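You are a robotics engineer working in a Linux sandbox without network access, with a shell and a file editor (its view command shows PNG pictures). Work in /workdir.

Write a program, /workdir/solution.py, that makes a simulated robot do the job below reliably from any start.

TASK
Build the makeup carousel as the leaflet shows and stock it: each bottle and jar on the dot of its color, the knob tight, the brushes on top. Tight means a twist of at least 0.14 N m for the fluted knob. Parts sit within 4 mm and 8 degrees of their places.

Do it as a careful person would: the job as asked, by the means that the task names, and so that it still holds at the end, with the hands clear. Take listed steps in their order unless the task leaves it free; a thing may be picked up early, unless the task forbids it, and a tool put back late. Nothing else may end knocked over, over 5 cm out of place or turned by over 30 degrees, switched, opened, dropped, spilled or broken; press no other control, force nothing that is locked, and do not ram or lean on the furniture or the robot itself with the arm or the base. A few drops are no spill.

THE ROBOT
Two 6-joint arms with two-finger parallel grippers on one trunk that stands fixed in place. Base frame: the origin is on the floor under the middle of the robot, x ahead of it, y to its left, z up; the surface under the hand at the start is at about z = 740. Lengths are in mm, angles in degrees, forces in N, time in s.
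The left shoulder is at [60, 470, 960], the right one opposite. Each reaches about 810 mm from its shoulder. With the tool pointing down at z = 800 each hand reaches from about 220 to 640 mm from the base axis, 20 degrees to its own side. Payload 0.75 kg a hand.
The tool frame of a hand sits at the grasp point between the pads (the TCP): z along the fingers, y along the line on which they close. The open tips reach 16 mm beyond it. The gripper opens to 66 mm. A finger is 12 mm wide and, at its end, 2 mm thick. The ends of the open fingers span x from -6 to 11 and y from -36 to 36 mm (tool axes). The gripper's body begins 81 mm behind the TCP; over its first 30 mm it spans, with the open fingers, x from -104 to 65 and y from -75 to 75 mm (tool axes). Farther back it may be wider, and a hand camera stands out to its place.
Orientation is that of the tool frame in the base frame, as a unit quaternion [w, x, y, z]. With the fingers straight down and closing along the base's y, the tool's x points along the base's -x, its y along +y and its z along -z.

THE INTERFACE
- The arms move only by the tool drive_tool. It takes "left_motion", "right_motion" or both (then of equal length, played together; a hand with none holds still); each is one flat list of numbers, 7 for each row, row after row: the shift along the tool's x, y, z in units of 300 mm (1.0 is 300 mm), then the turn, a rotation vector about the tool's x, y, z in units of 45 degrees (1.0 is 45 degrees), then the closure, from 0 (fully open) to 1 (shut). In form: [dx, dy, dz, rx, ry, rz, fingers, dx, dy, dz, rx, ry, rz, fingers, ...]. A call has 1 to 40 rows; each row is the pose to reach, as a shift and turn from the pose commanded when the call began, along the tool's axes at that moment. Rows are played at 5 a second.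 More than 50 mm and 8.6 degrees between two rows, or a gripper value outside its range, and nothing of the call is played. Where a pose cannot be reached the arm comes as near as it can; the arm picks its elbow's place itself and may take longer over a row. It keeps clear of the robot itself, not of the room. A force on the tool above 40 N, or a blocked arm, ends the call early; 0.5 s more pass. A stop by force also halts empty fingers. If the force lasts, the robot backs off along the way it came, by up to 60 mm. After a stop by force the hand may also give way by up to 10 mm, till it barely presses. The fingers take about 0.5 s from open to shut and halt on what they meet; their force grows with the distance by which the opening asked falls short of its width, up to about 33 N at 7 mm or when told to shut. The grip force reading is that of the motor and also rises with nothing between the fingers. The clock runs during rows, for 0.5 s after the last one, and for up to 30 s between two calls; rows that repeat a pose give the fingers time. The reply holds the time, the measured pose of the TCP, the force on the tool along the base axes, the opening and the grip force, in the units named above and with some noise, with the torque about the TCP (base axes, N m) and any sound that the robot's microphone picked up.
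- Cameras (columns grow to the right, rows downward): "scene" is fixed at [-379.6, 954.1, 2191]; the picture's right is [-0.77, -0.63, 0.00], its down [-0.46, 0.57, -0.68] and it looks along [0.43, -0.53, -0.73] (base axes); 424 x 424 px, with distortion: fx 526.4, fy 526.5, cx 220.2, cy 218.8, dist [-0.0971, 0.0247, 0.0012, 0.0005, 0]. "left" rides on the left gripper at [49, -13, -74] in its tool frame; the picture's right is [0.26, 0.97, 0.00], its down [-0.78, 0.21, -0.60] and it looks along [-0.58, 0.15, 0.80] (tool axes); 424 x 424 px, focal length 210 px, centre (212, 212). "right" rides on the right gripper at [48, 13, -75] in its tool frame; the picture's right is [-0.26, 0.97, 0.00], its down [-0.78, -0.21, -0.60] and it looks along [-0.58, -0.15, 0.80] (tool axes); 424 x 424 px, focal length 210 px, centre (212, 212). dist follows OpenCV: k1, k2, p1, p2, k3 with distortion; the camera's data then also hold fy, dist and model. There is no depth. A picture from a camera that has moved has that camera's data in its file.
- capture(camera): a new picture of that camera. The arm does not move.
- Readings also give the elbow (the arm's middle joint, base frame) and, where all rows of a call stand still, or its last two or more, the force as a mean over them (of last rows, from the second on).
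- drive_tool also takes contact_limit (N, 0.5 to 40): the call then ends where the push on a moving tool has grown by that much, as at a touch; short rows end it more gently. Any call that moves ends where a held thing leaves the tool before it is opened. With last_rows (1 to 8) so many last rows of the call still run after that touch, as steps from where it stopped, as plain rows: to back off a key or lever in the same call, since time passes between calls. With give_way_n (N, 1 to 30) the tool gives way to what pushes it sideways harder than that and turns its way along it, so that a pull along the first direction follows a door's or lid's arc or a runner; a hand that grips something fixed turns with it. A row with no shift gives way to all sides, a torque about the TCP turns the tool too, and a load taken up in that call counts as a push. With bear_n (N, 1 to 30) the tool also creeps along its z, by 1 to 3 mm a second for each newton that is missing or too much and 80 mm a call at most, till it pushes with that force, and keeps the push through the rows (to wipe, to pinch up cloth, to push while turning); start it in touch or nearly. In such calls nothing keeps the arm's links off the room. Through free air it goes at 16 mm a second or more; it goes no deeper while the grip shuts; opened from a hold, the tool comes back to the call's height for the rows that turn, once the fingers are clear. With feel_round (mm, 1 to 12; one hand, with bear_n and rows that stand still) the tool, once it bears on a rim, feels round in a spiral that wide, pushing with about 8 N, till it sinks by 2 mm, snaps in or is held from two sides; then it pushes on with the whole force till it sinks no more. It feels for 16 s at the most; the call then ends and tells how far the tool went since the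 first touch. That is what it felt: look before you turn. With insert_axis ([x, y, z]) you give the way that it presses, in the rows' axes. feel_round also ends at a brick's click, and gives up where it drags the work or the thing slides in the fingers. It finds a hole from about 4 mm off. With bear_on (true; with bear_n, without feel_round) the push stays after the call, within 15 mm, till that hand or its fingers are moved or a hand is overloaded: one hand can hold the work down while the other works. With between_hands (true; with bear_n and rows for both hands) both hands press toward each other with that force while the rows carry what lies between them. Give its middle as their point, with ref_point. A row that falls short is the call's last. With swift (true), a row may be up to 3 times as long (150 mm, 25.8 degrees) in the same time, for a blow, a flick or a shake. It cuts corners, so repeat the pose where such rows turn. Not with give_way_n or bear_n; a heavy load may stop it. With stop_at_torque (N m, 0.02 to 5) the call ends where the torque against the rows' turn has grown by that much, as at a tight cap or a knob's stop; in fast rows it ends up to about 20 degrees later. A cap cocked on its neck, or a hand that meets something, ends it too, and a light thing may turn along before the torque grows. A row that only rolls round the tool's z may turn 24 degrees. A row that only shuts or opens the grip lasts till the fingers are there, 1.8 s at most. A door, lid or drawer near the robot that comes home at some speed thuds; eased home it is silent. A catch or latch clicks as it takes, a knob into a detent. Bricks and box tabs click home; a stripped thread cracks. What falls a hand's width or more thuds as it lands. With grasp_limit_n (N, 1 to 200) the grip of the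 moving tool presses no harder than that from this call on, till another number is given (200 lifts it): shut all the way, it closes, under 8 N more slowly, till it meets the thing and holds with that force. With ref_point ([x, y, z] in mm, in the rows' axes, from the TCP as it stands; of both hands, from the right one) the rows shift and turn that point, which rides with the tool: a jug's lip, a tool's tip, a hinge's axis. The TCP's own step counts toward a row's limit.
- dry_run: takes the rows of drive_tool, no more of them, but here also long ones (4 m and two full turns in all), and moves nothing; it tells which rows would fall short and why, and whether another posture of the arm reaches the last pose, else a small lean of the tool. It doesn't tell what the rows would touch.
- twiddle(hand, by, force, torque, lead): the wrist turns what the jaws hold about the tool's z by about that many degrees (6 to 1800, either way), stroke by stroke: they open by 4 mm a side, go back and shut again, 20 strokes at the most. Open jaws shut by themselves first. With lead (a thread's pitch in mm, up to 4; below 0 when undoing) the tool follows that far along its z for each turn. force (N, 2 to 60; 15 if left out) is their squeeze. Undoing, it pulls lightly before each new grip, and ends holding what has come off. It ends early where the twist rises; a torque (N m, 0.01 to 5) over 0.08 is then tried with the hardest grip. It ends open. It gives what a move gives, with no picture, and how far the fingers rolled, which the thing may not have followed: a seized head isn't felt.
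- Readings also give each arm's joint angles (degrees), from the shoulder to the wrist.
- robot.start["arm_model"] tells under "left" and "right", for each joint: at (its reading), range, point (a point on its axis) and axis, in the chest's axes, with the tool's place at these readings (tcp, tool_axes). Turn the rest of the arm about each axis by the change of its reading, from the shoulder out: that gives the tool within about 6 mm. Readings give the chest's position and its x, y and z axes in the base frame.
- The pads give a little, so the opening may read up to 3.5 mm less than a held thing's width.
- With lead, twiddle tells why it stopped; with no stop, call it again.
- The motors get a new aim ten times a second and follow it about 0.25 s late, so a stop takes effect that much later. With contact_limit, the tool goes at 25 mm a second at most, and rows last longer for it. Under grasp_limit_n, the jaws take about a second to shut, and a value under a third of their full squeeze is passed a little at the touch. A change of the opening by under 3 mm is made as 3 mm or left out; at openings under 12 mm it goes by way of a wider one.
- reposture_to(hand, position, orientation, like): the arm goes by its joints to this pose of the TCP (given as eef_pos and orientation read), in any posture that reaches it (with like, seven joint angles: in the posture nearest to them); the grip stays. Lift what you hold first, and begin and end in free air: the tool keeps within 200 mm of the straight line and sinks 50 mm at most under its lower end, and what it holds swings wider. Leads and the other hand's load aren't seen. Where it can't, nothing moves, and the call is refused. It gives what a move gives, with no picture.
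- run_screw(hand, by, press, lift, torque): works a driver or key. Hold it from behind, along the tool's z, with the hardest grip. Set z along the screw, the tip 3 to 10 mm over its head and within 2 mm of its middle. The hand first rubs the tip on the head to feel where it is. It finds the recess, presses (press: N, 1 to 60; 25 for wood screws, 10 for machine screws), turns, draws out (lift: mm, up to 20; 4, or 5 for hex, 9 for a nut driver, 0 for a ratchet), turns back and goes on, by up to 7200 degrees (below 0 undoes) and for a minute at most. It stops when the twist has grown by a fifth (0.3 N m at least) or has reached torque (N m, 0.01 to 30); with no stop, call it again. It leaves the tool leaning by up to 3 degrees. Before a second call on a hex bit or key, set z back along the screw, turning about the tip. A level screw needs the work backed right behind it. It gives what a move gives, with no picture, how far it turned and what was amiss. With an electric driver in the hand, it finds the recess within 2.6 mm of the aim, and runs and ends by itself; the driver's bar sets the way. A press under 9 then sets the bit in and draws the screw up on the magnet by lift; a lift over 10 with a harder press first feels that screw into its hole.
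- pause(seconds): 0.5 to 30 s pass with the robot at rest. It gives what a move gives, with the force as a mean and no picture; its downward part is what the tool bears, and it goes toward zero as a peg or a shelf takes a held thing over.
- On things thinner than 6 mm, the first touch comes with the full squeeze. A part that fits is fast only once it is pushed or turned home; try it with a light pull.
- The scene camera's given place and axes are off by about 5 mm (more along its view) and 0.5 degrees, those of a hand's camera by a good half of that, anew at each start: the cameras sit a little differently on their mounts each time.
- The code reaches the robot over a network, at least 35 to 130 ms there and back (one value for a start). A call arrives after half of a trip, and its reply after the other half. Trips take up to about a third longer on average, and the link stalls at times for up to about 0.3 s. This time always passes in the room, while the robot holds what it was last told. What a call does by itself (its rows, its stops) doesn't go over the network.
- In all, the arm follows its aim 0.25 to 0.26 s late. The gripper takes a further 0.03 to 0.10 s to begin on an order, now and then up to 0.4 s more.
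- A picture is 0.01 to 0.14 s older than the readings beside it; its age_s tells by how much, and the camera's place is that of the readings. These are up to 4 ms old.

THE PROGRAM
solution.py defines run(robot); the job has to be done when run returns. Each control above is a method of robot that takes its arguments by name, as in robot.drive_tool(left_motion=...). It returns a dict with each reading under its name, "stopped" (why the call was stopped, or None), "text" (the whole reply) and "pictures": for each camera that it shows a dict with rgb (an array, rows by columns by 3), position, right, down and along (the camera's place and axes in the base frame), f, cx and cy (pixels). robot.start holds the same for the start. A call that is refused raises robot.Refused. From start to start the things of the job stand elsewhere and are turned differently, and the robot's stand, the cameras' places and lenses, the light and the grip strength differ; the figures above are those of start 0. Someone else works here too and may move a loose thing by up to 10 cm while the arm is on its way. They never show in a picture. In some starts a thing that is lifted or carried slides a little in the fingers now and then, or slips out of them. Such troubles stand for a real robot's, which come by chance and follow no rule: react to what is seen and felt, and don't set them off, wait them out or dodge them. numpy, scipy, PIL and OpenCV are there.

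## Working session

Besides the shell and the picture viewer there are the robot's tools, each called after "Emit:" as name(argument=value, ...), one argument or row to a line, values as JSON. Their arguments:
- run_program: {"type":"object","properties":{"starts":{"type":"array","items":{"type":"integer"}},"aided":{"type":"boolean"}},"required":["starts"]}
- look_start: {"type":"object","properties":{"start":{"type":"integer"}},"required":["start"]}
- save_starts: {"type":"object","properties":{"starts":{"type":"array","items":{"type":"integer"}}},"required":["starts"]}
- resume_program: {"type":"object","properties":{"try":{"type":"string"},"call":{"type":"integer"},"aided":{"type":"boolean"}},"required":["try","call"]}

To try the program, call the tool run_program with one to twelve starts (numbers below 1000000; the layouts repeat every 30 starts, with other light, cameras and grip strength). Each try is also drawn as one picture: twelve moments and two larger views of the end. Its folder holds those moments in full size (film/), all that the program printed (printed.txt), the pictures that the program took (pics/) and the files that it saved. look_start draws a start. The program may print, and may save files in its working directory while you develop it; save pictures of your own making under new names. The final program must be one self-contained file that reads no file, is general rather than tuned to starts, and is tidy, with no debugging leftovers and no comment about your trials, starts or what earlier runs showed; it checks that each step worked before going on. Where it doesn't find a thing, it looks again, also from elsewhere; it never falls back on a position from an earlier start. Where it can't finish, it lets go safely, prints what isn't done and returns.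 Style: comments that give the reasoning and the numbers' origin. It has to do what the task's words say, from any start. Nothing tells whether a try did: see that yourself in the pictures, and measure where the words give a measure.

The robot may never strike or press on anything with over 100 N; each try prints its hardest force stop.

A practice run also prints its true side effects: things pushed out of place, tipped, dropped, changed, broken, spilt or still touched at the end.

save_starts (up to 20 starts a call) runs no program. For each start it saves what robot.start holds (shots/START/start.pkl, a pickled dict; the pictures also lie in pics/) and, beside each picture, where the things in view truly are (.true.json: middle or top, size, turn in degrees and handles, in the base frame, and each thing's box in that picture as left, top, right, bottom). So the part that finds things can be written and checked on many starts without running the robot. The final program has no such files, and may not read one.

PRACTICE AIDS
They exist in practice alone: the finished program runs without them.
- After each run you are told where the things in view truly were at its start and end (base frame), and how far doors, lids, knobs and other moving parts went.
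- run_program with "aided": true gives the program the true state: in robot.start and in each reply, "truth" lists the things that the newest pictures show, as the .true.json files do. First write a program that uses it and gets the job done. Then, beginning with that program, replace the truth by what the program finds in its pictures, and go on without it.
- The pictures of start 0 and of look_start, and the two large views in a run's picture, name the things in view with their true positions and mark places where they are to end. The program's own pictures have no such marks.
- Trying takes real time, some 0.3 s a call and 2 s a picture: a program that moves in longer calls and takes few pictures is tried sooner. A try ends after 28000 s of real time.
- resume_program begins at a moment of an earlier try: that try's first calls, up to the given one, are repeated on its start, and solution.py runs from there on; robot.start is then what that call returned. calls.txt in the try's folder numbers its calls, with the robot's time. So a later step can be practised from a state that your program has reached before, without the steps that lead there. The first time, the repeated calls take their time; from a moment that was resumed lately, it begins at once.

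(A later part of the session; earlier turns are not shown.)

```bash
cd /workdir; cat src/i_world.py src/j_plan.py
```

```text
# ------------------------------------------------------------------------- the world model

class Thing:
    """A part and where it is: on the table, on another thing, or in a hand (its parent)."""

    def __init__(self, kind, T, parent=None):
        self.kind, self.name = kind, kind.name
        self.seat = None   # where it has been built in
        self.home = None   # for a part that cannot stand by itself: where it can be put back
        self.put(T, parent)

    def put(self, T, parent=None):
        self.parent = parent
        self.local = T if parent is None else inverse(parent.T) @ T

    def slide(self, T):
        """Moves it toward a pose as far as it goes by sliding and turning on what it rests on."""
        level = unturned(self.T)
        d = offset(self.T @ level, T @ level)
        self.put(shifted(spun(self.T, d[5]), (*d[:2], 0)), self.parent)

    @property
    def T(self):
        return self.local if self.parent is None else self.parent.T @ self.local

    @property
    def spot(self):
        return self.T[:2, 3]

    @property
    def lies(self):
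        return lean_of(self.T) > 45

    @property
    def ball(self):
        """The middle and the radius of a ball that holds it."""
        return carry(self.T, UP * self.kind.height / 2), np.hypot(self.kind.radius, self.kind.height / 2)

    def depth(self, T):
        """How far the fingertips of a tool at T reach below its top."""
        return carry(self.T, self.kind.balls[:, :3])[:, 2].max() - carry(T, PAD)[2] + 9


class Seat(collections.namedtuple("Seat", "host local period entry guide play", defaults=(0, 0.0, None, 1.3))):
    """A place where a part is to go: its pose on a host (None for the table), after what turn the
    part fits again (0: any), how far above the seat it first touches, the thing to aim by, and
    from how far aside the part still finds its way in."""

    @property
    def T(self):
        return self.local if self.host is None else self.host.T @ self.local

    @property
    def inside(self):
        """Below this height, the part is past the chamfers, which are up to 5 mm deep."""
        return self.entry - min(6.5, self.entry / 2)

    def turned(self, degrees):
        return self._replace(local=spun(self.local, degrees))


class Table:
    """Where the table top is bare, as two pictures at least show, and where something tall stands."""
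    CELL = 5.0
    CORNER = np.array([100.0, -850.0])

    def __init__(self, pictures, things):
        cells = np.moveaxis(np.mgrid[:170, :340], 0, -1) * self.CELL + self.CORNER
        votes = np.zeros(cells.shape[:2], int)
        for p in pictures:
            points = carry(inverse(p.camera), np.insert(cells, 2, TABLE_Z, axis=-1))
            pixels = p.project(points)
            shown = p.shows(pixels) & (points[..., 2] > 50)
            u, v = np.moveaxis(np.rint(pixels).astype(int) * shown[..., None], -1, 0)
            votes += shown & (likeness(p.tints[v, u], "table") > 0.5)
        known = np.any([np.linalg.norm(cells - t.spot, axis=-1) < t.kind.radius + 12 for t in things], 0)
        speck = np.ones((3, 3), np.uint8)
        other = cv2.morphologyEx((~known & (votes < 2)).astype(np.uint8), cv2.MORPH_OPEN, speck)
        # Toward the robot the table just ends. Elsewhere the leaflet or a wall stands in the way.
        tall = (~known & (votes < 1) & ((cells[..., 0] > 480) | (cells[..., 1] < -560))).astype(np.uint8)
        tall = cv2.morphologyEx(tall, cv2.MORPH_OPEN, np.ones((7, 7), np.uint8))
        self.bare, self.open = (cv2.distanceTransform(1 - m, cv2.DIST_L2, 5) * self.CELL for m in (other, tall))

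    def read(self, layer, points):
        i = np.clip(np.rint((points[..., :2] - self.CORNER) / self.CELL).astype(int), 0, np.array(layer.shape) - 1)
        return layer[i[..., 0], i[..., 1]]

    def room(self, spots):
        """How far the table reaches round each spot."""
        return self.read(self.bare, spots)

    def distance(self, points):
        """How far points are from the leaflet (270 high), the walls and the robot's own stand."""
        x, y, z = points.T
        standing = np.where(y < -560, self.read(self.open, points), np.maximum(self.read(self.open, points), z - 1020))
        plate = np.maximum(x - 172, z - 835)
        bases = np.maximum(np.hypot(x - 60, np.abs(y) - 470) - 80, z - 1020)
        return np.minimum.reduce([standing, plate, bases])


class World:
    """All that is known of the things on the table."""

    def __init__(self):
        self.things = []
        self.table = None

    def loose(self):
        return [t for t in self.things if t.parent is None]

    def clearance(self, balls, apart=(), enough=30.0):
        """The least distance between balls and anything but the table top and the things apart."""
        least = min(enough, (self.table.distance(balls[:, :3]) - balls[:, 3]).min())
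        for thing in self.things:
            if thing not in apart:
                middle, radius = thing.ball
                near = balls[np.linalg.norm(balls[:, :3] - middle, axis=1) - balls[:, 3] < radius + least]
                if len(near):
                    gaps = thing.kind.shape.distance(carry(inverse(thing.T), near[:, :3])) - near[:, 3]
                    least = min(least, gaps.min())
        return least

    def one(self, kind):
        return self.all(kind)[0]

    def all(self, kind):
        return [t for t in self.things if t.kind is kind]

    def shape(self, thing):
        """What a thing is looked for by. The rack is mostly hidden by its dividers, so they count too."""
        if thing.kind is EMPTY_RACK:
            return rack_shape([t.local for t in self.things if t.parent is thing])
        return thing.kind.shape

    def in_the_way(self, thing, camera):
        """The shapes, with their poses in the camera's frame, that may hide some of a thing."""
        def cone(t):
            middle, radius = t.ball
            ray = middle - camera[:3, 3]
            return unit(ray), np.arcsin(min(1.0, radius / norm(ray)))

        (way, width), back = cone(thing), inverse(camera)
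        return [(t.kind.shape, back @ t.T) for t in self.things
                if t is not thing and not (t.parent is thing and thing.kind is EMPTY_RACK)
                and np.arccos(np.clip(cone(t)[0] @ way, -1, 1)) < cone(t)[1] + width]

    def best_views(self, thing, pictures):
        weights = [thing.kind.colour_score(p, thing.spot[None], 2)[1][0] for p in pictures]
        return [pictures[i] for i in np.argsort(weights)[::-1] if weights[i] > 0.1]

    def find_turn(self, thing, pictures, turns, span, pivot=None):
        """Gives a thing the one of some turns at which its edges best agree with the pictures."""
        poses = [spun(thing.T, by, pivot) for by in turns]
        if pictures and len(poses) > 1:
            shape = self.shape(thing)
            scores = [[score for score, _ in p.search(shape, inverse(p.camera) @ poses, span)] for p in pictures]
            thing.put(poses[np.sum(scores, 0).argmax()], thing.parent)

    def sight(self, thing, picture, span, spreads=(6, 6, 6, 2, 2, 5)):
        """Fits a thing to a picture, up to span pixels from where it is expected. The spreads of
        its pose hold in the base's axes."""
        shape, others = self.shape(thing), self.in_the_way(thing, picture.camera)
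        expected = inverse(picture.camera) @ thing.T
        (_, start), = picture.search(shape, [expected], span, others)
        return picture.fit(shape, expected, firmness(spreads, unturned(thing.T)), others, start=start)

    def sight_among(self, thing, picture, poses, span, prior):
        """The best fit of a thing near any of many poses."""
        shape, others = thing.kind.shape, self.in_the_way(thing, picture.camera)
        poses = inverse(picture.camera) @ poses
        results = picture.search(shape, poses, span, others)
        best = np.argsort([-score for score, _ in results])[:6]
        return max((picture.fit(shape, poses[i], prior, others, start=results[i][1]) for i in best), key=evidence)

    def locate(self, thing, pictures, may_lie=False):
        """Puts a thing where the pictures show one on the table. Returns whether they do."""
        kind, before, offers = thing.kind, thing.T, []
        taken = [(t.spot, t.kind.radius) for t in self.things
                 if thing not in (t, t.parent) and t.T[2, 3] < TABLE_Z + 30]
        ways = [(kind, [np.eye(4)])] + ([TOPPLED[kind]] if may_lie and kind in TOPPLED else [])
        ways += [(RACK, [np.eye(4)])] * (kind is EMPTY_RACK)
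        for finder, rests in ways:
            turns = np.arange(0, max(kind.period, 1) if finder is kind else 360, min(6, 300 / kind.radius))
            spots = finder.likely_spots(pictures, taken, 5, before[:2, 3])
            for (score, spot), rest in itertools.product(spots, rests):
                if score > max(0.25, 0.6 * spots[0][0]):
                    thing.put(upright(*spot, TABLE_Z) @ rest)
                    views = self.best_views(thing, pictures)[:3]
                    self.find_turn(thing, views[:2], turns, finder.doubt, (*spot, 0))
                    fits = [self.sight(thing, p, finder.doubt) for p in views]
                    if fits and may_lie:
                        thing.slide(views[0].camera @ fits[0].T)
                    offers.append((score * np.mean([fit.match for fit in fits] or [0]) ** 2, thing.T))
        merit, T = max(offers, key=lambda offer: offer[0], default=(0, None))
        thing.put(T if merit > 0.2 else before)
        return merit > 0.2

    def search(self, kinds, pictures):
        """Starts anew, with a thing of each kind that the pictures show. Returns the kinds that they don't."""
        earlier, self.things, missing = {t.kind: t.T for t in self.things}, [], []
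        for kind in kinds:
            thing = Thing(kind, earlier.get(kind, np.eye(4)))
            if self.locate(thing, pictures):
                self.things.append(thing)
            else:
                missing.append(kind)
        return missing

    def dot_colours(self, pictures):
        """The tint of the dot in each of the turntable's pockets."""
        turntable, tints = self.one(TURNTABLE), []
        for at, _ in POCKETS:
            points, seen = np.c_[polygon(6, at), np.full(24, FLOOR + 0.5)], []
            for p in pictures:
                T = inverse(p.camera) @ turntable.T
                pixels = p.project(carry(T, points))
                shown = p.shows(pixels) & (carry(T, points)[:, 2] > 30)
                for shape, where in [(TURNTABLE.shape, T), *self.in_the_way(turntable, p.camera)]:
                    shown &= shape.cast(carry(inverse(where) @ T, points), inverse(where)[:3, 3], -0.4)[0] < 0
                u, v = np.rint(pixels[shown]).astype(int).T
                seen += list(p.tints[v, u])
            tints.append(np.median(seen, 0) if seen else None)
        return tints

    def refine(self, pictures, own_fingers):
        """Fits the calibrations and the places of the things to the edges in all pictures."""
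        views = {t: self.best_views(t, pictures) for t in self.things}
        for rough in (True, False):
            sightings = [Sighting(p.calibration, p.q, t, self.sight(t, p, t.kind.doubt if rough else 1))
                         for t in views for p in views[t]]
            places = {t: t.T for t in self.things}
            misses = adjust(own_fingers + [s for s in sightings if s.fit.match > 0.55], places)
            for thing, T in places.items():
                thing.put(upright(*T[:2, 3], TABLE_Z, yaw_of(T)))
        return misses

    def unpack_rack(self):
        """From now on, the dividers are things of their own."""
        rack = self.one(RACK)
        rack.kind = EMPTY_RACK
        for slot in RACK_SLOTS:
            self.things.append(Thing(DIVIDER, rack.T @ slot, rack))
            self.things[-1].home = Seat(rack, slot, 180, 16, rack)


# ------------------------------------------------------------------------------- planning

TRAVEL_Z = TABLE_Z + 145   # over the tallest loose thing, wherever someone may have put it
BRACE_GAP = 18
TILTS = (0, 10, 20, 28, 36, 44, 50, 53, 56, -12, -24)
REST_TILTS = (40, 50, 60, 75, 90)   # for a part that lies; from its axis, like TILTS

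# A way to move a thing: the arm, the tool's pose in the thing's frame, and how far the fingers
# open to take it.
Plan = collections.namedtuple("Plan", "cost arm grasp opening")


def leaning(position, yaw, tilt):
    """A tool that points down, and tilt degrees toward yaw. Its camera is on the opposite side."""
    return pose(position, turn(2, yaw) @ turn(1, -tilt) @ POINTING_DOWN)


def facing(point, yaw, tilt, distance):
    """A leaning tool whose camera sees a point from some distance, a little short of the fingertips."""
    return leaning(point, yaw, tilt) @ pose(np.array([0.33, 0, -0.94]) * distance + (-48, 0, 75))


def turns(period):
    return range(0, 360, period or 15)


def moved_balls(T, balls):
    return np.c_[carry(T, balls[:, :3]), balls[:, 3]]


def room_between(these, those):
    """The least distance between two sets of balls, in space or in a plane."""
    return (np.linalg.norm(these[:, None, :-1] - those[:, :-1], axis=-1) - these[:, -1:] - those[:, -1]).min()


def within_reach(side, T):
    """The pose T, drawn toward the shoulder as far as the arm needs."""
    wrist = T[:3, 3] - T[:3, 2] * HAND - SHOULDER[side]
    excess = norm(wrist[:2]) - np.sqrt(max(590 ** 2 - wrist[2] ** 2, 0))
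    return shifted(T, -max(excess, 0) * unit(wrist * (1, 1, 0)))


class Planner:
    """Chooses grasps and ways that the arms can reach and that touch nothing."""

    def __init__(self, world, arms):
        self.world, self.arms = world, arms
        self.keep_clear = []   # discs (spot, radius) on which nothing is to be parked

    def nearer_arm(self, spot):
        return min(self.arms, key=lambda arm: norm(spot - SHOULDER[arm.side][:2]))

    def clearance(self, arm, q, gap, apart=(), load=None):
        """The room round an arm in a posture, and round its load (kind, pose in the tool's frame).
        apart lists the things and arms that don't count."""
        balls = arm.balls(q, gap)
        # The fingertips may come close to the table top; the rest of the hand may not.
        body = balls[balls[:, 3] > 0]
        least = min((body[:, 2] - body[:, 3]).min() - TABLE_Z, balls[:, 2].min() - TABLE_Z + 10)
        if load:
            balls = np.vstack([balls, moved_balls(arm.calibration.tool(q) @ load[1], load[0].balls)])
        for other in self.arms:
            if other is not arm and other not in apart:
                least = min(least, room_between(balls, other.balls(other.q, other.gap)) - 10)
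        return min(least, self.world.clearance(balls, apart))

    def posture_cost(self, arm, T, lift, mass):
        """How awkward it is for an arm to come straight down to T from lift mm above."""
        postures = [arm.calibration.reading_for(raised(T, by)) for by in (0, lift)]
        cost = sum(strain(q) for q in postures)
        return cost if cost < np.inf and gravity_load(arm.side, postures[0], mass)[1] < SHOULDER_LIMIT else np.inf

    def crowding(self, arm, T, gap, apart):
        """How close the hand comes to other things on its way down to T, as a cost."""
        room = min(self.clearance(arm, arm.reading_for(raised(T, by)), gap, [*apart, *self.arms]) for by in (3, 18, 35))
        return np.inf if room < 2.5 else 3 * max(0, 1 - room / 14) ** 2

    def lift_over(self, seat):
        return max(TRAVEL_Z - seat.T[2, 3], seat.entry + 25, 35)

    def grasps(self, arm, thing):
        """The tool's poses, in a thing's frame, in which an arm might hold it: (cost, pose)."""
        grip = thing.kind.grip
        if thing.lies:
            # The tool slants toward the thing's foot, so that it can also hold it upright.
            down = heading(-thing.T[2, :2])
            for tilt, way in itertools.product(REST_TILTS, (1, -1)):
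                yield 0.0, leaning(grip.points[0], down + 90 - 90 * way, tilt * way) @ pose(-PAD)
            return
        for point, yaw, tilt in itertools.product(grip.points, turns(grip.period), TILTS):
            if not grip.period:   # one of the turns is to point straight away from the shoulder
                yaw += heading(carry(thing.T, point)[:2] - SHOULDER[arm.side][:2]) - yaw_of(thing.T)
            # A tool that leans backward hides the seat from its camera. A deep grip is the safer.
            cost = (tilt / (40 if tilt > 0 else 18)) ** 2 + 2 * (tilt > 45) + 0.1 * (point[2] - grip.points[0][2])
            # At the very end of the reach, the fingers' last millimetres have to do.
            yield cost, leaning(point, yaw, tilt) @ pose(-PAD - UP * 4 * (tilt > 45))

    def plan(self, thing, seat, lift=None):
        """The cheapest way to take a thing to a seat, or None. With lift, it only rises so far."""
        width, options, known = thing.kind.grip.width, [], {}
        opening = min(OPEN, width + (13 if thing.kind is DIVIDER else 22))

        def cached(function, arm, T, *more):
            key = (function, arm, *np.round(T[:3].ravel(), 2), more[0])
            if key not in known:
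                known[key] = function(arm, T, *more)
            return known[key]

        for arm in self.arms:
            for cost, grasp in self.grasps(arm, thing):
                T = thing.T @ grasp
                cost += self.posture_cost(arm, T, lift or max(TRAVEL_Z - thing.T[2, 3], 35), thing.kind.mass)
                if thing.kind is FOOT:   # it is best pushed with a pad, not dragged by their friction
                    cost += 1.5 - 1.5 * abs(T[:2, 1] @ unit(seat.T[:2, 3] - thing.spot))
                if cost < np.inf:
                    for end in (seat.turned(by).T @ grasp for by in turns(seat.period)):
                        total = cost + 1.5 * cached(self.posture_cost, arm, end, lift or self.lift_over(seat), thing.kind.mass)
                        if total < np.inf:
                            options.append((Plan(total, arm, grasp, opening), T, end))
        best = None
        for plan, T, end in sorted(options, key=lambda option: option[0].cost):
            if best and plan.cost >= best.cost:
                break
            cost = plan.cost + cached(self.crowding, plan.arm, T, opening, [thing])
            if cost < (best.cost if best else np.inf):
                cost += cached(self.crowding, plan.arm, end, width + 9, [thing])
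                if cost < (best.cost if best else np.inf):
                    best = plan._replace(cost=cost)
        return best

    def best_turn(self, arm, seat, lift=None):
        """The seat, turned so that the arm best brings what it holds there; None if it can't."""
        thing, offers = arm.held, []
        for by in turns(seat.period):
            turned = seat.turned(by)
            T = turned.T @ inverse(thing.local)
            cost = 1.5 * self.posture_cost(arm, T, lift or self.lift_over(seat), arm.mass)
            if cost < np.inf:
                offers.append((cost + self.crowding(arm, T, thing.kind.grip.width + 9, [thing]), turned))
        cost, turned = min(offers, key=lambda offer: offer[0], default=(np.inf, None))
        return turned if cost < np.inf else None

    def viewpoint(self, arm, point, distance, turned):
        """A pose from which an arm's camera sees a point from above, some distance away. The hand
        is turned by about so many degrees from pointing away from its shoulder."""
        outward, offers = heading(point[:2] - SHOULDER[arm.side][:2]), []
        for yaw, tilt, farther in itertools.product(range(-180, 180, 30), (-20, -5, 10, 25), (0, 50)):
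            T = facing(point, yaw, tilt, distance + farther)
            T = raised(T, max(0, TRAVEL_Z + 20 - T[2, 3]))
            cost = (wrap(yaw - turned - outward) / 60) ** 2 + (tilt / 30) ** 2 + farther / 25
            offers.append((cost + strain(arm.calibration.reading_for(T)), T))
        for cost, T in sorted(offers, key=lambda offer: offer[0]):
            if cost < np.inf and self.clearance(arm, arm.reading_for(T), OPEN, self.arms) > 15:
                return T
        return within_reach(arm.side, leaning((*point[:2], TRAVEL_Z + 110), outward, 30))

    def lookout(self, helper, arm, seat):
        """A pose from which a helper sees the face of the divider that an arm holds over a seat, all
        the way down, or None."""
        swept = np.vstack([arm.balls(arm.reading_for(raised(arm.T, -by)), arm.gap) for by in (0, 60, 120)])
        point, offers = carry(seat.T, (-10, 0, 105)), []
        for yaw, tilt, distance in itertools.product(turns(0), (20, 35, 50), (230, 280, 330)):
            T, edge_on = facing(point, yaw, tilt, distance), np.cos(np.radians(yaw - yaw_of(seat.T))) ** 2
            if edge_on < 0.7:
                cost = 3 * edge_on + ((tilt - 35) / 20) ** 2 + distance / 80
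                offers.append((cost + strain(helper.calibration.reading_for(T)), T))
        for cost, T in sorted(offers, key=lambda offer: offer[0]):
            if cost < np.inf:
                q = helper.reading_for(T)
                if self.clearance(helper, q, OPEN) > 25 and room_between(helper.balls(q, OPEN), swept) > 35:
                    return T
        return None

    def brace(self, arm):
        """How an arm can pinch the outer end of a divider, clear of a hand that turns the knob:
        the divider and the tool's pose in its frame."""
        def profile(balls):
            return np.c_[np.linalg.norm(balls[:, :2], axis=1), balls[:, 2:]]

        on_knob = raised(self.world.one(DECK).T, DECK_FLOOR + 29) @ leaning((0, 0, 0), 0, 0) @ pose(-PAD)
        swept, offers = hand_balls(arm.side, 40), []
        for divider, tilt in itertools.product(self.world.all(DIVIDER), range(10, 55, 5)):
            grasp = leaning((36, 0, 42), 0, -tilt) @ pose(-PAD)
            postures = [arm.calibration.reading_for(divider.T @ grasp @ pose((0, 0, -back))) for back in (0, 35, 70)]
            cost = sum(strain(q) for q in postures)
            if cost < np.inf:
                room = min(self.clearance(arm, q, BRACE_GAP, [divider, *self.arms]) for q in postures)
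                balls = moved_balls(inverse(on_knob), arm.balls(postures[0], BRACE_GAP))
                spare = room_between(profile(balls), profile(swept))
                if room > 3 and spare > 8:
                    offers.append((cost + 10 / room + 30 / spare, divider, grasp))
        if not offers:
            raise Trouble("the %s hand cannot hold the carousel" % arm.side)
        return min(offers, key=lambda offer: offer[0])[1:]

    def route(self, arm, goal):
        """Readings that take an arm, with what it holds, up, over everything and down to a pose."""
        load = arm.held and (arm.held.kind, arm.held.local)
        lowest = hand_balls(arm.side, round(arm.gap))
        lowest = np.vstack([lowest, moved_balls(load[1], load[0].balls)]) if load else lowest

        def room(q):
            return self.clearance(arm, q, arm.gap, [arm.held], load)

        def over(T, height):
            balls = moved_balls(T, lowest)
            return within_reach(arm.side, raised(T, max(0, height - (balls[:, 2] - balls[:, 3]).min())))

        offers = []
        for height, inward in itertools.product(TRAVEL_Z + np.array([0, 30, 60, 95, 130]), (0, 60, 120)):
            a, b = over(arm.T, height), over(goal, height)
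            across = swing(arm.reading_for(a), arm.reading_for(b))
            if inward:   # a swing bulges away from the shoulder; this draws its middle in
                middle = arm.calibration.tool((across[0] + across[-1]) / 2)
                drawn = shifted(middle, inward * unit((SHOULDER[arm.side] - middle[:3, 3]) * (1, 1, 0)))
                drawn = arm.calibration.reading_for(drawn)
                if strain(drawn) == np.inf:
                    continue
                bend = np.sin(np.pi * eased(len(across)))
                across = list(across + np.outer(bend, drawn - (across[0] + across[-1]) / 2))
            readings = across
            if norm(offset(arm.T, a)) > 4:
                readings = arm.straight(arm.T, a, 30) + readings
            if norm(offset(b, goal)) > 0.1:
                readings = readings + arm.straight(b, goal, 30)
            between = [(p + q) / 2 for p, q in zip(across, across[1:])]
            offers.append((min(room(q) for q in across + between), readings))
            if offers[-1][0] > 14:
                break
        least, readings = max(offers, key=lambda offer: offer[0])
        if least < 4:
            raise Trouble("no free way for the %s arm" % arm.side)
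        return readings

    def parking(self, thing, mover, taker):
        """Seats on the bare table, the best first, that one arm reaches and another reaches with ease."""
        spots = np.mgrid[220:660:15.0, -640:640:15.0].reshape(2, -1).T
        discs = [(t.spot, t.kind.radius) for t in self.world.loose() if t is not thing] + self.keep_clear
        room = np.min([np.linalg.norm(spots - at, axis=1) - radius for at, radius in discs], 0)
        room = np.minimum(room, self.world.table.room(spots) + 15) - thing.kind.radius
        spots, room = spots[room > 28], room[room > 28]
        costs = np.maximum(0, 1 - room / 70) * 3 + np.linalg.norm(spots - thing.spot, axis=1) / 400
        for arm, far in ((mover, 620), (taker, 530)):
            reach = np.linalg.norm(spots - SHOULDER[arm.side][:2], axis=1)
            costs += (np.maximum(0, reach - far) ** 2 + np.maximum(0, 280 - reach) ** 2) / 45 ** 2
        seats = []
        for spot in spots[np.argsort(costs)]:
            if all(norm(spot - seat.T[:2, 3]) > 40 for seat in seats) and len(seats) < 10:
                seats.append(Seat(None, upright(*spot, TABLE_Z)))
        return seats

    def stowage(self, thing, seat=None):
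        """A plan and a parking place for a thing, or None. With a seat, an arm has to be able to
        take it on from there to that."""
        mover, here, parent = self.nearer_arm(thing.spot), thing.T, thing.parent
        for taker in self.arms[::-1] if seat else [mover]:
            for parking in self.parking(thing, mover, taker):
                plan = self.plan(thing, parking)
                thing.put(parking.T)
                onward = plan and (not seat or self.plan(thing, seat))
                thing.put(here, parent)
                if onward:
                    return plan, parking
        if thing.lies:   # it is laid across the arm's way first, which makes it easy to stand up
            for parking in self.parking(thing, mover, mover):
                spot = parking.T[:2, 3]
                across = heading(spot - SHOULDER[mover.side][:2]) + 90 - heading(here[:2, 2])
                parking = Seat(None, shifted(spun(here, across), (*(spot - thing.spot), 0)), 180)
                plan = self.plan(thing, parking)
                if plan:
                    return plan, parking
        return None

    def site(self):
        """Where to build: a spot that both arms reach well and that few things have to leave.
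        Returns it and these things, and keeps the foot's way there clear from now on."""
        foot, offers = self.world.one(FOOT), []
        for spot in [foot.spot, *np.mgrid[310:480:10.0, -160:100:10.0].reshape(2, -1).T]:
            left, right = (norm(spot - SHOULDER[side][:2]) for side in ("left", "right"))
            # The right arm sets most parts and needs to point straight down over the middle.
            cost = (max(0, right - 520) / 22) ** 2 + (max(0, left - 580) / 35) ** 2
            if spot[0] < 310 or right > 545 or cost > 25 or self.world.table.room(spot) < FOOT.radius - 5:
                continue
            lane = np.linspace(foot.spot, spot, 12)
            blockers = []
            for t in self.world.loose():
                beside_lane = np.linalg.norm(lane - t.spot, axis=1).min() - t.kind.radius - FOOT.radius
                beside_rim = norm(spot - t.spot) - t.kind.radius - TURNTABLE.radius
                # The ring and the turntable are gone by the time the carousel is wide. The knob
                # and the brushes are taken from beside it when it is tall.
                needed = -np.inf if t.kind in (RING, TURNTABLE) else 45 if t.kind in (KNOB, BRUSH) else 22
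                if t is not foot and (beside_lane < 8 + t.kind.height / 8 or beside_rim < needed):
                    blockers.append(t)
                    cost += {EMPTY_RACK: np.inf, TURNTABLE: 6, DECK: 3}.get(t.kind, 1)
            discs = [(at, FOOT.radius) for at in lane] + [(spot, TURNTABLE.radius + 25)]
            offers.append((cost + norm(spot - foot.spot) / 300, spot, discs, blockers))
        cost, *choice = min(offers, key=lambda offer: offer[0], default=(np.inf,))
        if cost == np.inf:
            raise Trouble("no room for the carousel within reach of both arms")
        spot, self.keep_clear, blockers = choice
        return spot, blockers
```

```bash
cd /workdir; cat src/d_view.py src/e_kin.py src/f_cal.py
```

```text
# ------------------------------------------------------------------------------ pictures

FAINTEST_EDGE = 4.0   # grey levels a pixel: about twice what the grain makes
EDGE_NOISE = 0.8      # px; neighbouring points err together, so more than one point's scatter

# Each paint's log(R/G), log(B/G) and log brightness, less those of the table top, which takes
# out a camera's cast and exposure.
GREY = np.array([0.09, 0.11])
PAINTS = {"table": (0, 0, -0.05), "white": (0.09, 0.11, 0.1), "steel": (0.09, 0.12, 0.1), "black": (0.09, 0.08, -1.2),
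          "gold": (0.29, -0.33, -0.1), "pink": (0.37, 0.16, 0), "rack": (0.17, 0.14, -0.2),
          "red": (0.95, 0.12, -0.6), "purple": (0.37, 0.68, -0.45), "yellow": (0.21, -0.6, -0.4),
          "teal": (-0.52, 0.04, -0.55), "blue": (-0.25, 0.41, -0.15), "tan": (0.27, -0.145, -0.1),
          "brown": (0.43, -0.23, -0.7), "bristle": (0.38, -0.08, -0.4)}

# A fitted pose, its inverse covariance, the share of the visible outline that lies on edges,
# and the share of the outline that is visible.
Fit = collections.namedtuple("Fit", "T info match visible")


def evidence(fit):
    """How much speaks for a fit. About a quarter of any outline finds edges by chance."""
    return fit.visible * (fit.match - 0.25)


def tint(rgb):
    logs = np.log(np.asarray(rgb, np.float32) + 4)
    return np.stack([logs[..., 0] - logs[..., 1], logs[..., 2] - logs[..., 1], logs.mean(-1)], -1)


def likeness(tints, paint):
    """From 0 to 1, how well tints (relative to the table's) go with a paint."""
    if paint == "ground":   # the table, or the robot's black plate behind it
        return np.maximum(likeness(tints, "table"), 0.6 * likeness(tints, "black"))
    ideal = np.array(PAINTS[paint], np.float32)
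    off = tints - ideal
    if paint == "black":
        return np.clip((-0.5 - tints[..., 2]) / 0.4, 0, 1) * (np.abs(off[..., :2]).max(-1) < 0.25)
    # Gloss, shade and blur change a paint's saturation and brightness much more than its hue.
    depth = norm(ideal[:2] - GREY)
    x, y = unit(ideal[:2] - GREY) if depth > 0.05 else (1, 0)
    miss = (((off[..., 0] * x + off[..., 1] * y) / (0.04 + 0.45 * depth ** 1.5)) ** 2
            + ((off[..., 1] * x - off[..., 0] * y) / (0.04 + 0.07 * depth)) ** 2 + (off[..., 2] / 0.6) ** 2)
    return 1 / (1 + (miss / 2) ** 2)


class Picture:
    """One picture of a hand camera, with the arm's calibration and its joint readings then."""

    def __init__(self, data, calibration, q):
        self.data, self.calibration, self.q = data, calibration, q
        self.skew = np.eye(4)   # a correction of the camera's place
        self.focal = data["f"]
        # The given centre counts from the picture's corner, arrays from the first pixel's middle.
        self.centre = np.array([data["cx"], data["cy"]]) - 0.5
        self.smooth = self.blurred(0.6)
        self.open = np.ones(self.smooth.shape[:2], bool)

    def blurred(self, by):
        return cv2.GaussianBlur(np.asarray(self.data["rgb"], np.float32), (0, 0), by)

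    @property
    def camera(self):
        return self.skew @ self.calibration.tool(self.q) @ self.calibration.mount()

    def slopes(self):
        soft = self.blurred(1.0)
        return (np.stack([cv2.Sobel(soft, -1, 1, 0), cv2.Sobel(soft, -1, 0, 1)], -1) / 8).astype(np.float16)

    def tints(self):
        soft = self.blurred(1.0)
        tints = tint(soft)
        red, blue = tints[..., 0], tints[..., 1]
        green = self.open & (np.abs(red + blue + 0.25) < 0.12) & (np.abs(red - blue - 0.08) < 0.32)
        tints -= np.median(tints[green], 0) if green.sum() > 500 else np.float32((-0.04, -0.2, 4.85))
        # An overexposed pixel has lost the camera's cast along with its colour.
        tints[(soft.min(-1) > 215) & (soft.max(-1) > 243)] = PAINTS["white"]
        return tints

    def cover_fingers(self, gap):
        covered = np.zeros(self.open.shape, np.uint8)
        covered[-40:] = 1   # the gripper's rail
        for corners in fingers(gap):
            pixels = self.project(carry(inverse(self.calibration.mount()), corners))
            cv2.fillConvexPoly(covered, cv2.convexHull(np.rint(pixels).astype(np.int32)), 1)
        self.open = cv2.dilate(covered, np.ones((5, 5), np.uint8)) == 0

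    def project(self, points):
        return points[..., :2] / np.maximum(points[..., 2:], 1.0) * self.focal + self.centre

    def rays(self, pixels):
        flat = (np.asarray(pixels, float) - self.centre) / self.focal
        return np.concatenate([flat, np.ones_like(flat[..., :1])], -1)

    def shows(self, pixels):
        i = np.rint(pixels).astype(int)
        size = np.array(self.open.shape[::-1])
        inside = ((i >= 3) & (i < size - 3)).all(-1)
        i = np.clip(i, 0, size - 1)
        return inside & self.open[i[..., 1], i[..., 0]]

    def sample(self, pixels):
        pixels = pixels.astype(np.float32)
        return cv2.remap(self.smooth, pixels[..., 0], pixels[..., 1], cv2.INTER_CUBIC, borderMode=cv2.BORDER_REPLICATE)

    def outline(self, marks, T):
        """Pixels and inward normals of edge points of a part at T (in the camera's frame)."""
        points = carry(T, marks[:, :3])
        pixels = self.project(points)
        run = self.project(points + marks[:, 3:6] @ T[:3, :3].T) - pixels
        return pixels, unit(run)[:, ::-1] * (1, -1), np.linalg.norm(run, axis=1) * points[:, 2] / self.focal

    def visible(self, shape, T, others=(), most=4000):
        """Which of a shape's edge points this picture shows; others are (shape, pose) in the way."""
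        eye = inverse(T)[:3, 3]
        marks = shape.edges(eye)
        marks = marks[::1 + len(marks) // most]
        pixels, _, length = self.outline(marks, T)
        seen = self.shows(pixels) & (length > 0.12) & (carry(T, marks[:, :3])[:, 2] > 15)
        for other, where in [(shape, T), *others]:
            i = np.flatnonzero(seen)
            back = inverse(where)
            seen[i] = ~other.hides(carry(back @ T, marks[i, :3]), back[:3, 3])
        return marks, seen

    def edge_strength(self, pixels, normals, cues, steps):
        """Colour slope across each edge at the given steps along its normal."""
        along = normals[:, ::-1] * (1, -1)
        grid = pixels[:, None] + np.r_[steps[0] - 0.5, steps, steps[-1] + 0.5][:, None] * normals[:, None]
        colour = sum(self.sample(grid + k * along[:, None]) for k in (-1, 0, 1)) / 3
        slope = colour[:, 2:] - colour[:, :-2]
        agrees = (slope * cues[:, None]).sum(-1) >= 0
        return np.linalg.norm(slope, axis=-1) * agrees

    def nearest_edges(self, pixels, normals, cues, reach):
        """How far along each normal the likeliest edge lies, and its strength (0 for none)."""
        steps = np.arange(-np.ceil(reach) - 0.5, np.ceil(reach) + 0.6, 0.5)
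        s = self.edge_strength(pixels, normals, cues, steps)
        before, here, after = s[:, :-2], s[:, 1:-1], s[:, 2:]
        peak = (here >= before) & (here > after) & (here > FAINTEST_EDGE)
        merit = peak * np.sqrt(here) * np.exp(-0.5 * (steps[1:-1] / (0.6 * reach)) ** 2)
        row, k = np.arange(len(s)), merit.argmax(1)
        a, b, c = before[row, k], here[row, k], after[row, k]
        fine = np.clip(0.25 * (a - c) / np.minimum(a - 2 * b + c, -1e-6), -0.25, 0.25)
        return steps[1:-1][k] + fine, b * peak[row, k]

    def fit(self, shape, T, prior, others=(), reaches=(4, 3, 2.5, 2, 1.5, 1.5), start=None):
        """Slides a shape onto the picture's edges; prior is the firmness of the expected pose T."""
        expected, T = T, T if start is None else start
        for i, reach in enumerate(reaches):
            if i % 3 == 0:
                marks, seen = self.visible(shape, T, others)
                marks = marks[seen]
            if len(marks) < 12:
                return Fit(T, np.zeros((6, 6)), 0.0, 0.0)
            pixels, normals, _ = self.outline(marks, T)
            points = carry(T, marks[:, :3])
            # Close up, the shapes' own errors of about 0.6 mm are more than a pixel.
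            slack = np.clip(0.6 * self.focal / points[:, 2], 0.9, 1.8)
            reach = max(reach, np.median(slack) + 0.6)
            gaps, strength = self.nearest_edges(pixels, normals, marks[:, 6:], reach)
            pull = np.c_[normals, -(normals * points[:, :2]).sum(1) / points[:, 2]] * self.focal / points[:, 2:]
            pull = pull @ T[:3, :3]
            J = np.c_[pull, np.radians(np.cross(marks[:, :3], pull))]
            step, back = np.zeros(6), offset(T, expected)
            for _ in range(3):
                miss = gaps - J @ step
                weight = np.minimum(strength / 15, 1) / (1 + (miss * 4 / reach) ** 2) / EDGE_NOISE ** 2
                info = J.T @ (J * weight[:, None])
                step = np.linalg.solve(info + prior, J.T @ (weight * gaps) + prior @ back)
            T = T @ nudge(step)
        return Fit(T, info, float(np.mean((strength > 0) & (np.abs(miss) < slack))), len(marks) / len(seen))

    def search(self, shape, guesses, span, others=()):
        """Slides each guess by up to span pixels onto the most edges. Returns (score, pose) of each."""
        results = []
        for T in guesses:
            marks, seen = self.visible(shape, T, others, most=400)
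            marks = marks[seen]
            if len(marks) < 12:
                results.append((0.0, T))
                continue
            pixels, normals, _ = self.outline(marks, T)
            grid = np.rint(pixels).astype(int)[:, :, None] + np.arange(-span, span + 1)
            grid = np.clip(grid, 0, len(self.open) - 1)
            slope = np.einsum("nvuck,nk->nvuc", self.slopes[grid[:, 1, :, None], grid[:, 0, None, :]], normals)
            agrees = np.einsum("nvuc,nc->nvu", slope, marks[:, 6:]) >= 0
            score = (np.minimum(np.linalg.norm(slope, axis=-1), 12) * agrees).mean(0)
            v, u = np.unravel_index(score.argmax(), score.shape)
            results.append((score.max(), self.slid(T, pixels.mean(0), (u - span, v - span))))
        return results

    def slid(self, T, pixel, by):
        """The pose T, swung about the camera so that its picture moves by so many pixels."""
        swing = np.cross(unit(self.rays(pixel)), unit(self.rays(np.add(pixel, by))))
        return nudge(np.r_[0, 0, 0, np.degrees(swing)]) @ T

# ---------------------------------------------------------------------------- kinematics

# Link sizes as robot.start["arm_model"] gives them. Joints are counted as on the right arm;
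# the left one's waist and rolls run the other way.
SHOULDER = {"left": np.array([60.0, 470.0, 960.0]), "right": np.array([60.0, -470.0, 960.0])}
MIRROR = {"left": -1, "right": 1}
UPPER_ARM, FOREARM, HAND = np.array([59.55, 0.0, 300.0]), 300.0, 199.8
CRANK = np.degrees(np.arctan2(UPPER_ARM[0], UPPER_ARM[2]))
POINTING_DOWN = np.diag([-1.0, 1.0, -1.0])


def chain(side, q):
    """The tool's pose for six joint angles, and a point and the axis of each joint."""
    waist = turn(2, q[0])
    upper = waist @ turn(1, q[1])
    fore = upper @ turn(1, q[2])
    rolled = fore @ turn(2, q[3])
    R = rolled @ turn(1, q[4]) @ turn(2, q[5])
    shoulder = SHOULDER[side]
    elbow = shoulder + upper @ UPPER_ARM
    wrist = elbow + fore[:, 2] * FOREARM
    return (pose(wrist + R[:, 2] * HAND, R), np.array([shoulder, shoulder, elbow, wrist, wrist, wrist]),
            np.array([UP, waist[:, 1], waist[:, 1], fore[:, 2], rolled[:, 1], R[:, 2]]))


def jacobian(side, q):
    """Shift and turn of the tool, in its own axes, for a degree of each joint."""
    T, points, axes = chain(side, q)
    R = T[:3, :3]
    return np.hstack([np.radians(np.cross(axes, T[:3, 3] - points)) @ R, axes @ R]).T


def solve_joints(side, T):
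    """Joint angles (elbow up, wrist bent forward) for a tool pose, or None beyond the reach."""
    wrist = T[:3, 3] - T[:3, 2] * HAND - SHOULDER[side]
    upper = norm(UPPER_ARM)
    cosine = (wrist @ wrist - upper ** 2 - FOREARM ** 2) / (2 * upper * FOREARM)
    if abs(cosine) > 1:
        return None
    bend = np.arccos(cosine)
    rise = np.arctan2(norm(wrist[:2]), wrist[2]) - np.arctan2(FOREARM * np.sin(bend), upper + FOREARM * cosine)
    q = [heading(wrist), np.degrees(rise) - CRANK, np.degrees(bend) + CRANK]
    M = (turn(2, q[0]) @ turn(1, q[1] + q[2])).T @ T[:3, :3]
    return np.array(q + [heading(M[:2, 2]), lean_of(M), heading((-M[2, 0], M[2, 1]))])


def strain(q):
    """How awkward a posture is: 0 well inside the joints' ranges, infinite outside them."""
    if q is None:
        return np.inf
    # The limits keep some degrees for corrections, and keep off the straight elbow and wrist.
    room = np.minimum(q - (-100, -95, 27, -100, 8, -160), (130, 69.2, 165, 100, 120, 160) - q)
    return np.inf if room.min() < 0 else float((np.clip(1 - room / (10, 11, 30, 60, 30, 30), 0, 1) ** 2).sum())


def read_joints(side, reply):
    """Joint angles from a reply: those given to 0.1 degrees, sharpened by the tool's pose."""
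    s = MIRROR[side]
    q = np.array(reply[side + "_joint angles"])[[0, 1, 3, 4, 5, 6]] * (s, 1, 1, s, 1, s)
    w, x, y, z = reply[side + "_orientation"]
    T = pose(reply[side + "_eef_pos"], Rotation.from_quat([x, y, z, w]).as_matrix())
    weight = 1 / np.array([0.1, 0.1, 0.1, 0.06, 0.06, 0.06])
    A = np.vstack([jacobian(side, q) * weight[:, None], np.eye(6) / 0.04])
    b = np.r_[offset(chain(side, q)[0], T) * weight, np.zeros(6)]
    return q + np.linalg.lstsq(A, b, rcond=None)[0]


def gravity_load(side, q, mass=0.0):
    """Rough torque (N m) of the links' weight, and of a held mass (kg), on each joint."""
    T, points, axes = chain(side, q)
    weights = [(1, 0.8, 0.35 * points[1] + 0.65 * points[2]), (2, 0.75, (points[2] + points[3]) / 2),
               (5, 0.8, carry(T, (-10, 0, -110))), (5, mass, T[:3, 3])]
    torque = np.zeros(6)
    for last, kilos, centre in weights:
        arm = centre - points[:last + 1]
        torque[:last + 1] += kilos * 9.81e-3 * (arm[:, 0] * axes[:last + 1, 1] - arm[:, 1] * axes[:last + 1, 0])
    return torque


def camera_mount(side):
    """A hand camera's nominal pose in the tool's frame."""
    s = MIRROR[side]
    along, right = unit((-0.5765, -0.1526 * s, 0.8027)), unit((-0.2555 * s, 0.9668, 0))
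    right = unit(right - along * (right @ along))
    return pose((48.22, 12.78 * s, -74.5), np.stack([right, np.cross(along, right), along], 1))


# --------------------------------------------------------------------------- calibration

class Calibration:
    """How an arm truly lies, given its readings.

    The values are six joint offsets, six flex rates (degrees per N m of weight) and the camera's
    displacement on its mount. Their spreads follow from the stated errors: some degrees at the
    fingertips, and a good half of 5 mm and 0.5 degrees for the mount.
    """
    SPREAD = np.array([1.5, 0.7, 1.0, 3.0, 1.5, 1.5, 1e-3, 0.04, 0.2, 0.3, 0.3, 1e-3, 4, 3, 5, 0.3, 0.3, 0.3])

    def __init__(self, side):
        self.side = side
        self.values = np.zeros(18)
        self.sag = 0.0   # how much lower the hand lies near the table than the values have it

    def true_joints(self, q):
        return q + self.values[:6] + self.values[6:12] * gravity_load(self.side, q)

    def tool(self, q):
        return raised(chain(self.side, self.true_joints(q))[0], -self.sag)

    def mount(self):
        return nudge(self.values[12:]) @ camera_mount(self.side)

    def reading_for(self, T):
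        """The joint readings at which the tool truly lies at T, or None."""
        q = solve_joints(self.side, raised(T, self.sag))
        if q is None:
            return None
        rough = q - self.values[:6]
        return rough - self.values[6:12] * gravity_load(self.side, rough)

    def sensitivity(self, q):
        """The camera's nudge, in the tool's frame, for a unit of each value."""
        J = jacobian(self.side, self.true_joints(q))
        return np.hstack([J, J * gravity_load(self.side, q), np.eye(6)])


# What a camera saw: the arm's calibration and joint readings, a key for the part (None for the
# arm's own fingers), and the part's fit in the camera's frame.
Sighting = collections.namedtuple("Sighting", "calibration q key fit")
ON_TABLE = (300, 300, 0.4, 0.2, 0.2, 60)   # spreads of a part that stands on the table


def adjust(sightings, places):
    """Solves for the arms' calibrations and the places of the parts (a dict of poses) together."""
    owners = list(dict.fromkeys(s.calibration for s in sightings))
    column = {c: 18 * i for i, c in enumerate(owners)}
    column.update({key: 18 * len(owners) + 6 * i for i, key in enumerate(places)})
    size = 18 * len(owners) + 6 * len(places)
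    level = {key: upright(*T[:2, 3], T[2, 3], yaw_of(T)) for key, T in places.items()}
    for tolerance in (1e3, 100, 30, 10, 10):
        H, g, misses = np.zeros((size, size)), np.zeros(size), []
        for c in owners:
            i = slice(column[c], column[c] + 18)
            H[i, i], g[i] = np.diag(c.SPREAD ** -2.0), -c.values / c.SPREAD ** 2
        for key, T in places.items():
            i = slice(column[key], column[key] + 6)
            H[i, i] = firmness(ON_TABLE)
            g[i] = H[i, i] @ offset(T, level[key])
        for c, q, key, fit in sightings:
            J = np.zeros((6, size))
            in_tool = np.eye(4) if key is None else inverse(c.tool(q)) @ places[key]
            if key is None:
                J[:, column[c] + 12:column[c] + 18] = -np.eye(6)
            else:
                J[:, column[c]:column[c] + 18] = -transfer(inverse(in_tool)) @ c.sensitivity(q)
                J[:, column[key]:column[key] + 6] = np.eye(6)
            # Even a perfect fit leaves the readings' noise, about 0.3 mm and 0.08 degrees, and
            # blur falsifies a part's size, and with it its distance and lean, a little.
            noise = np.linalg.inv(firmness((0.3, 0.3, 0.3, 0.08, 0.08, 0.08), inverse(fit.T)))
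            if key is not None:
                ray = np.r_[0.015 * inverse(fit.T)[:3, 3], 0, 0, 0]
                noise += np.outer(ray, ray) + np.diag([0, 0, 0, 0.3, 0.3, 0])
            info = np.linalg.solve(np.eye(6) + fit.info @ noise, fit.info)
            miss = offset(inverse(c.mount()) @ in_tool, fit.T)
            misses.append(miss @ info @ miss)
            info = info / (1 + misses[-1] / tolerance)
            H += J.T @ info @ J
            g += J.T @ info @ miss
        step = np.linalg.solve(H, g)
        for c in owners:
            c.values += step[column[c]:column[c] + 18]
        for key in places:
            places[key] = places[key] @ nudge(step[column[key]:column[key] + 6])
    return np.array(misses)
```

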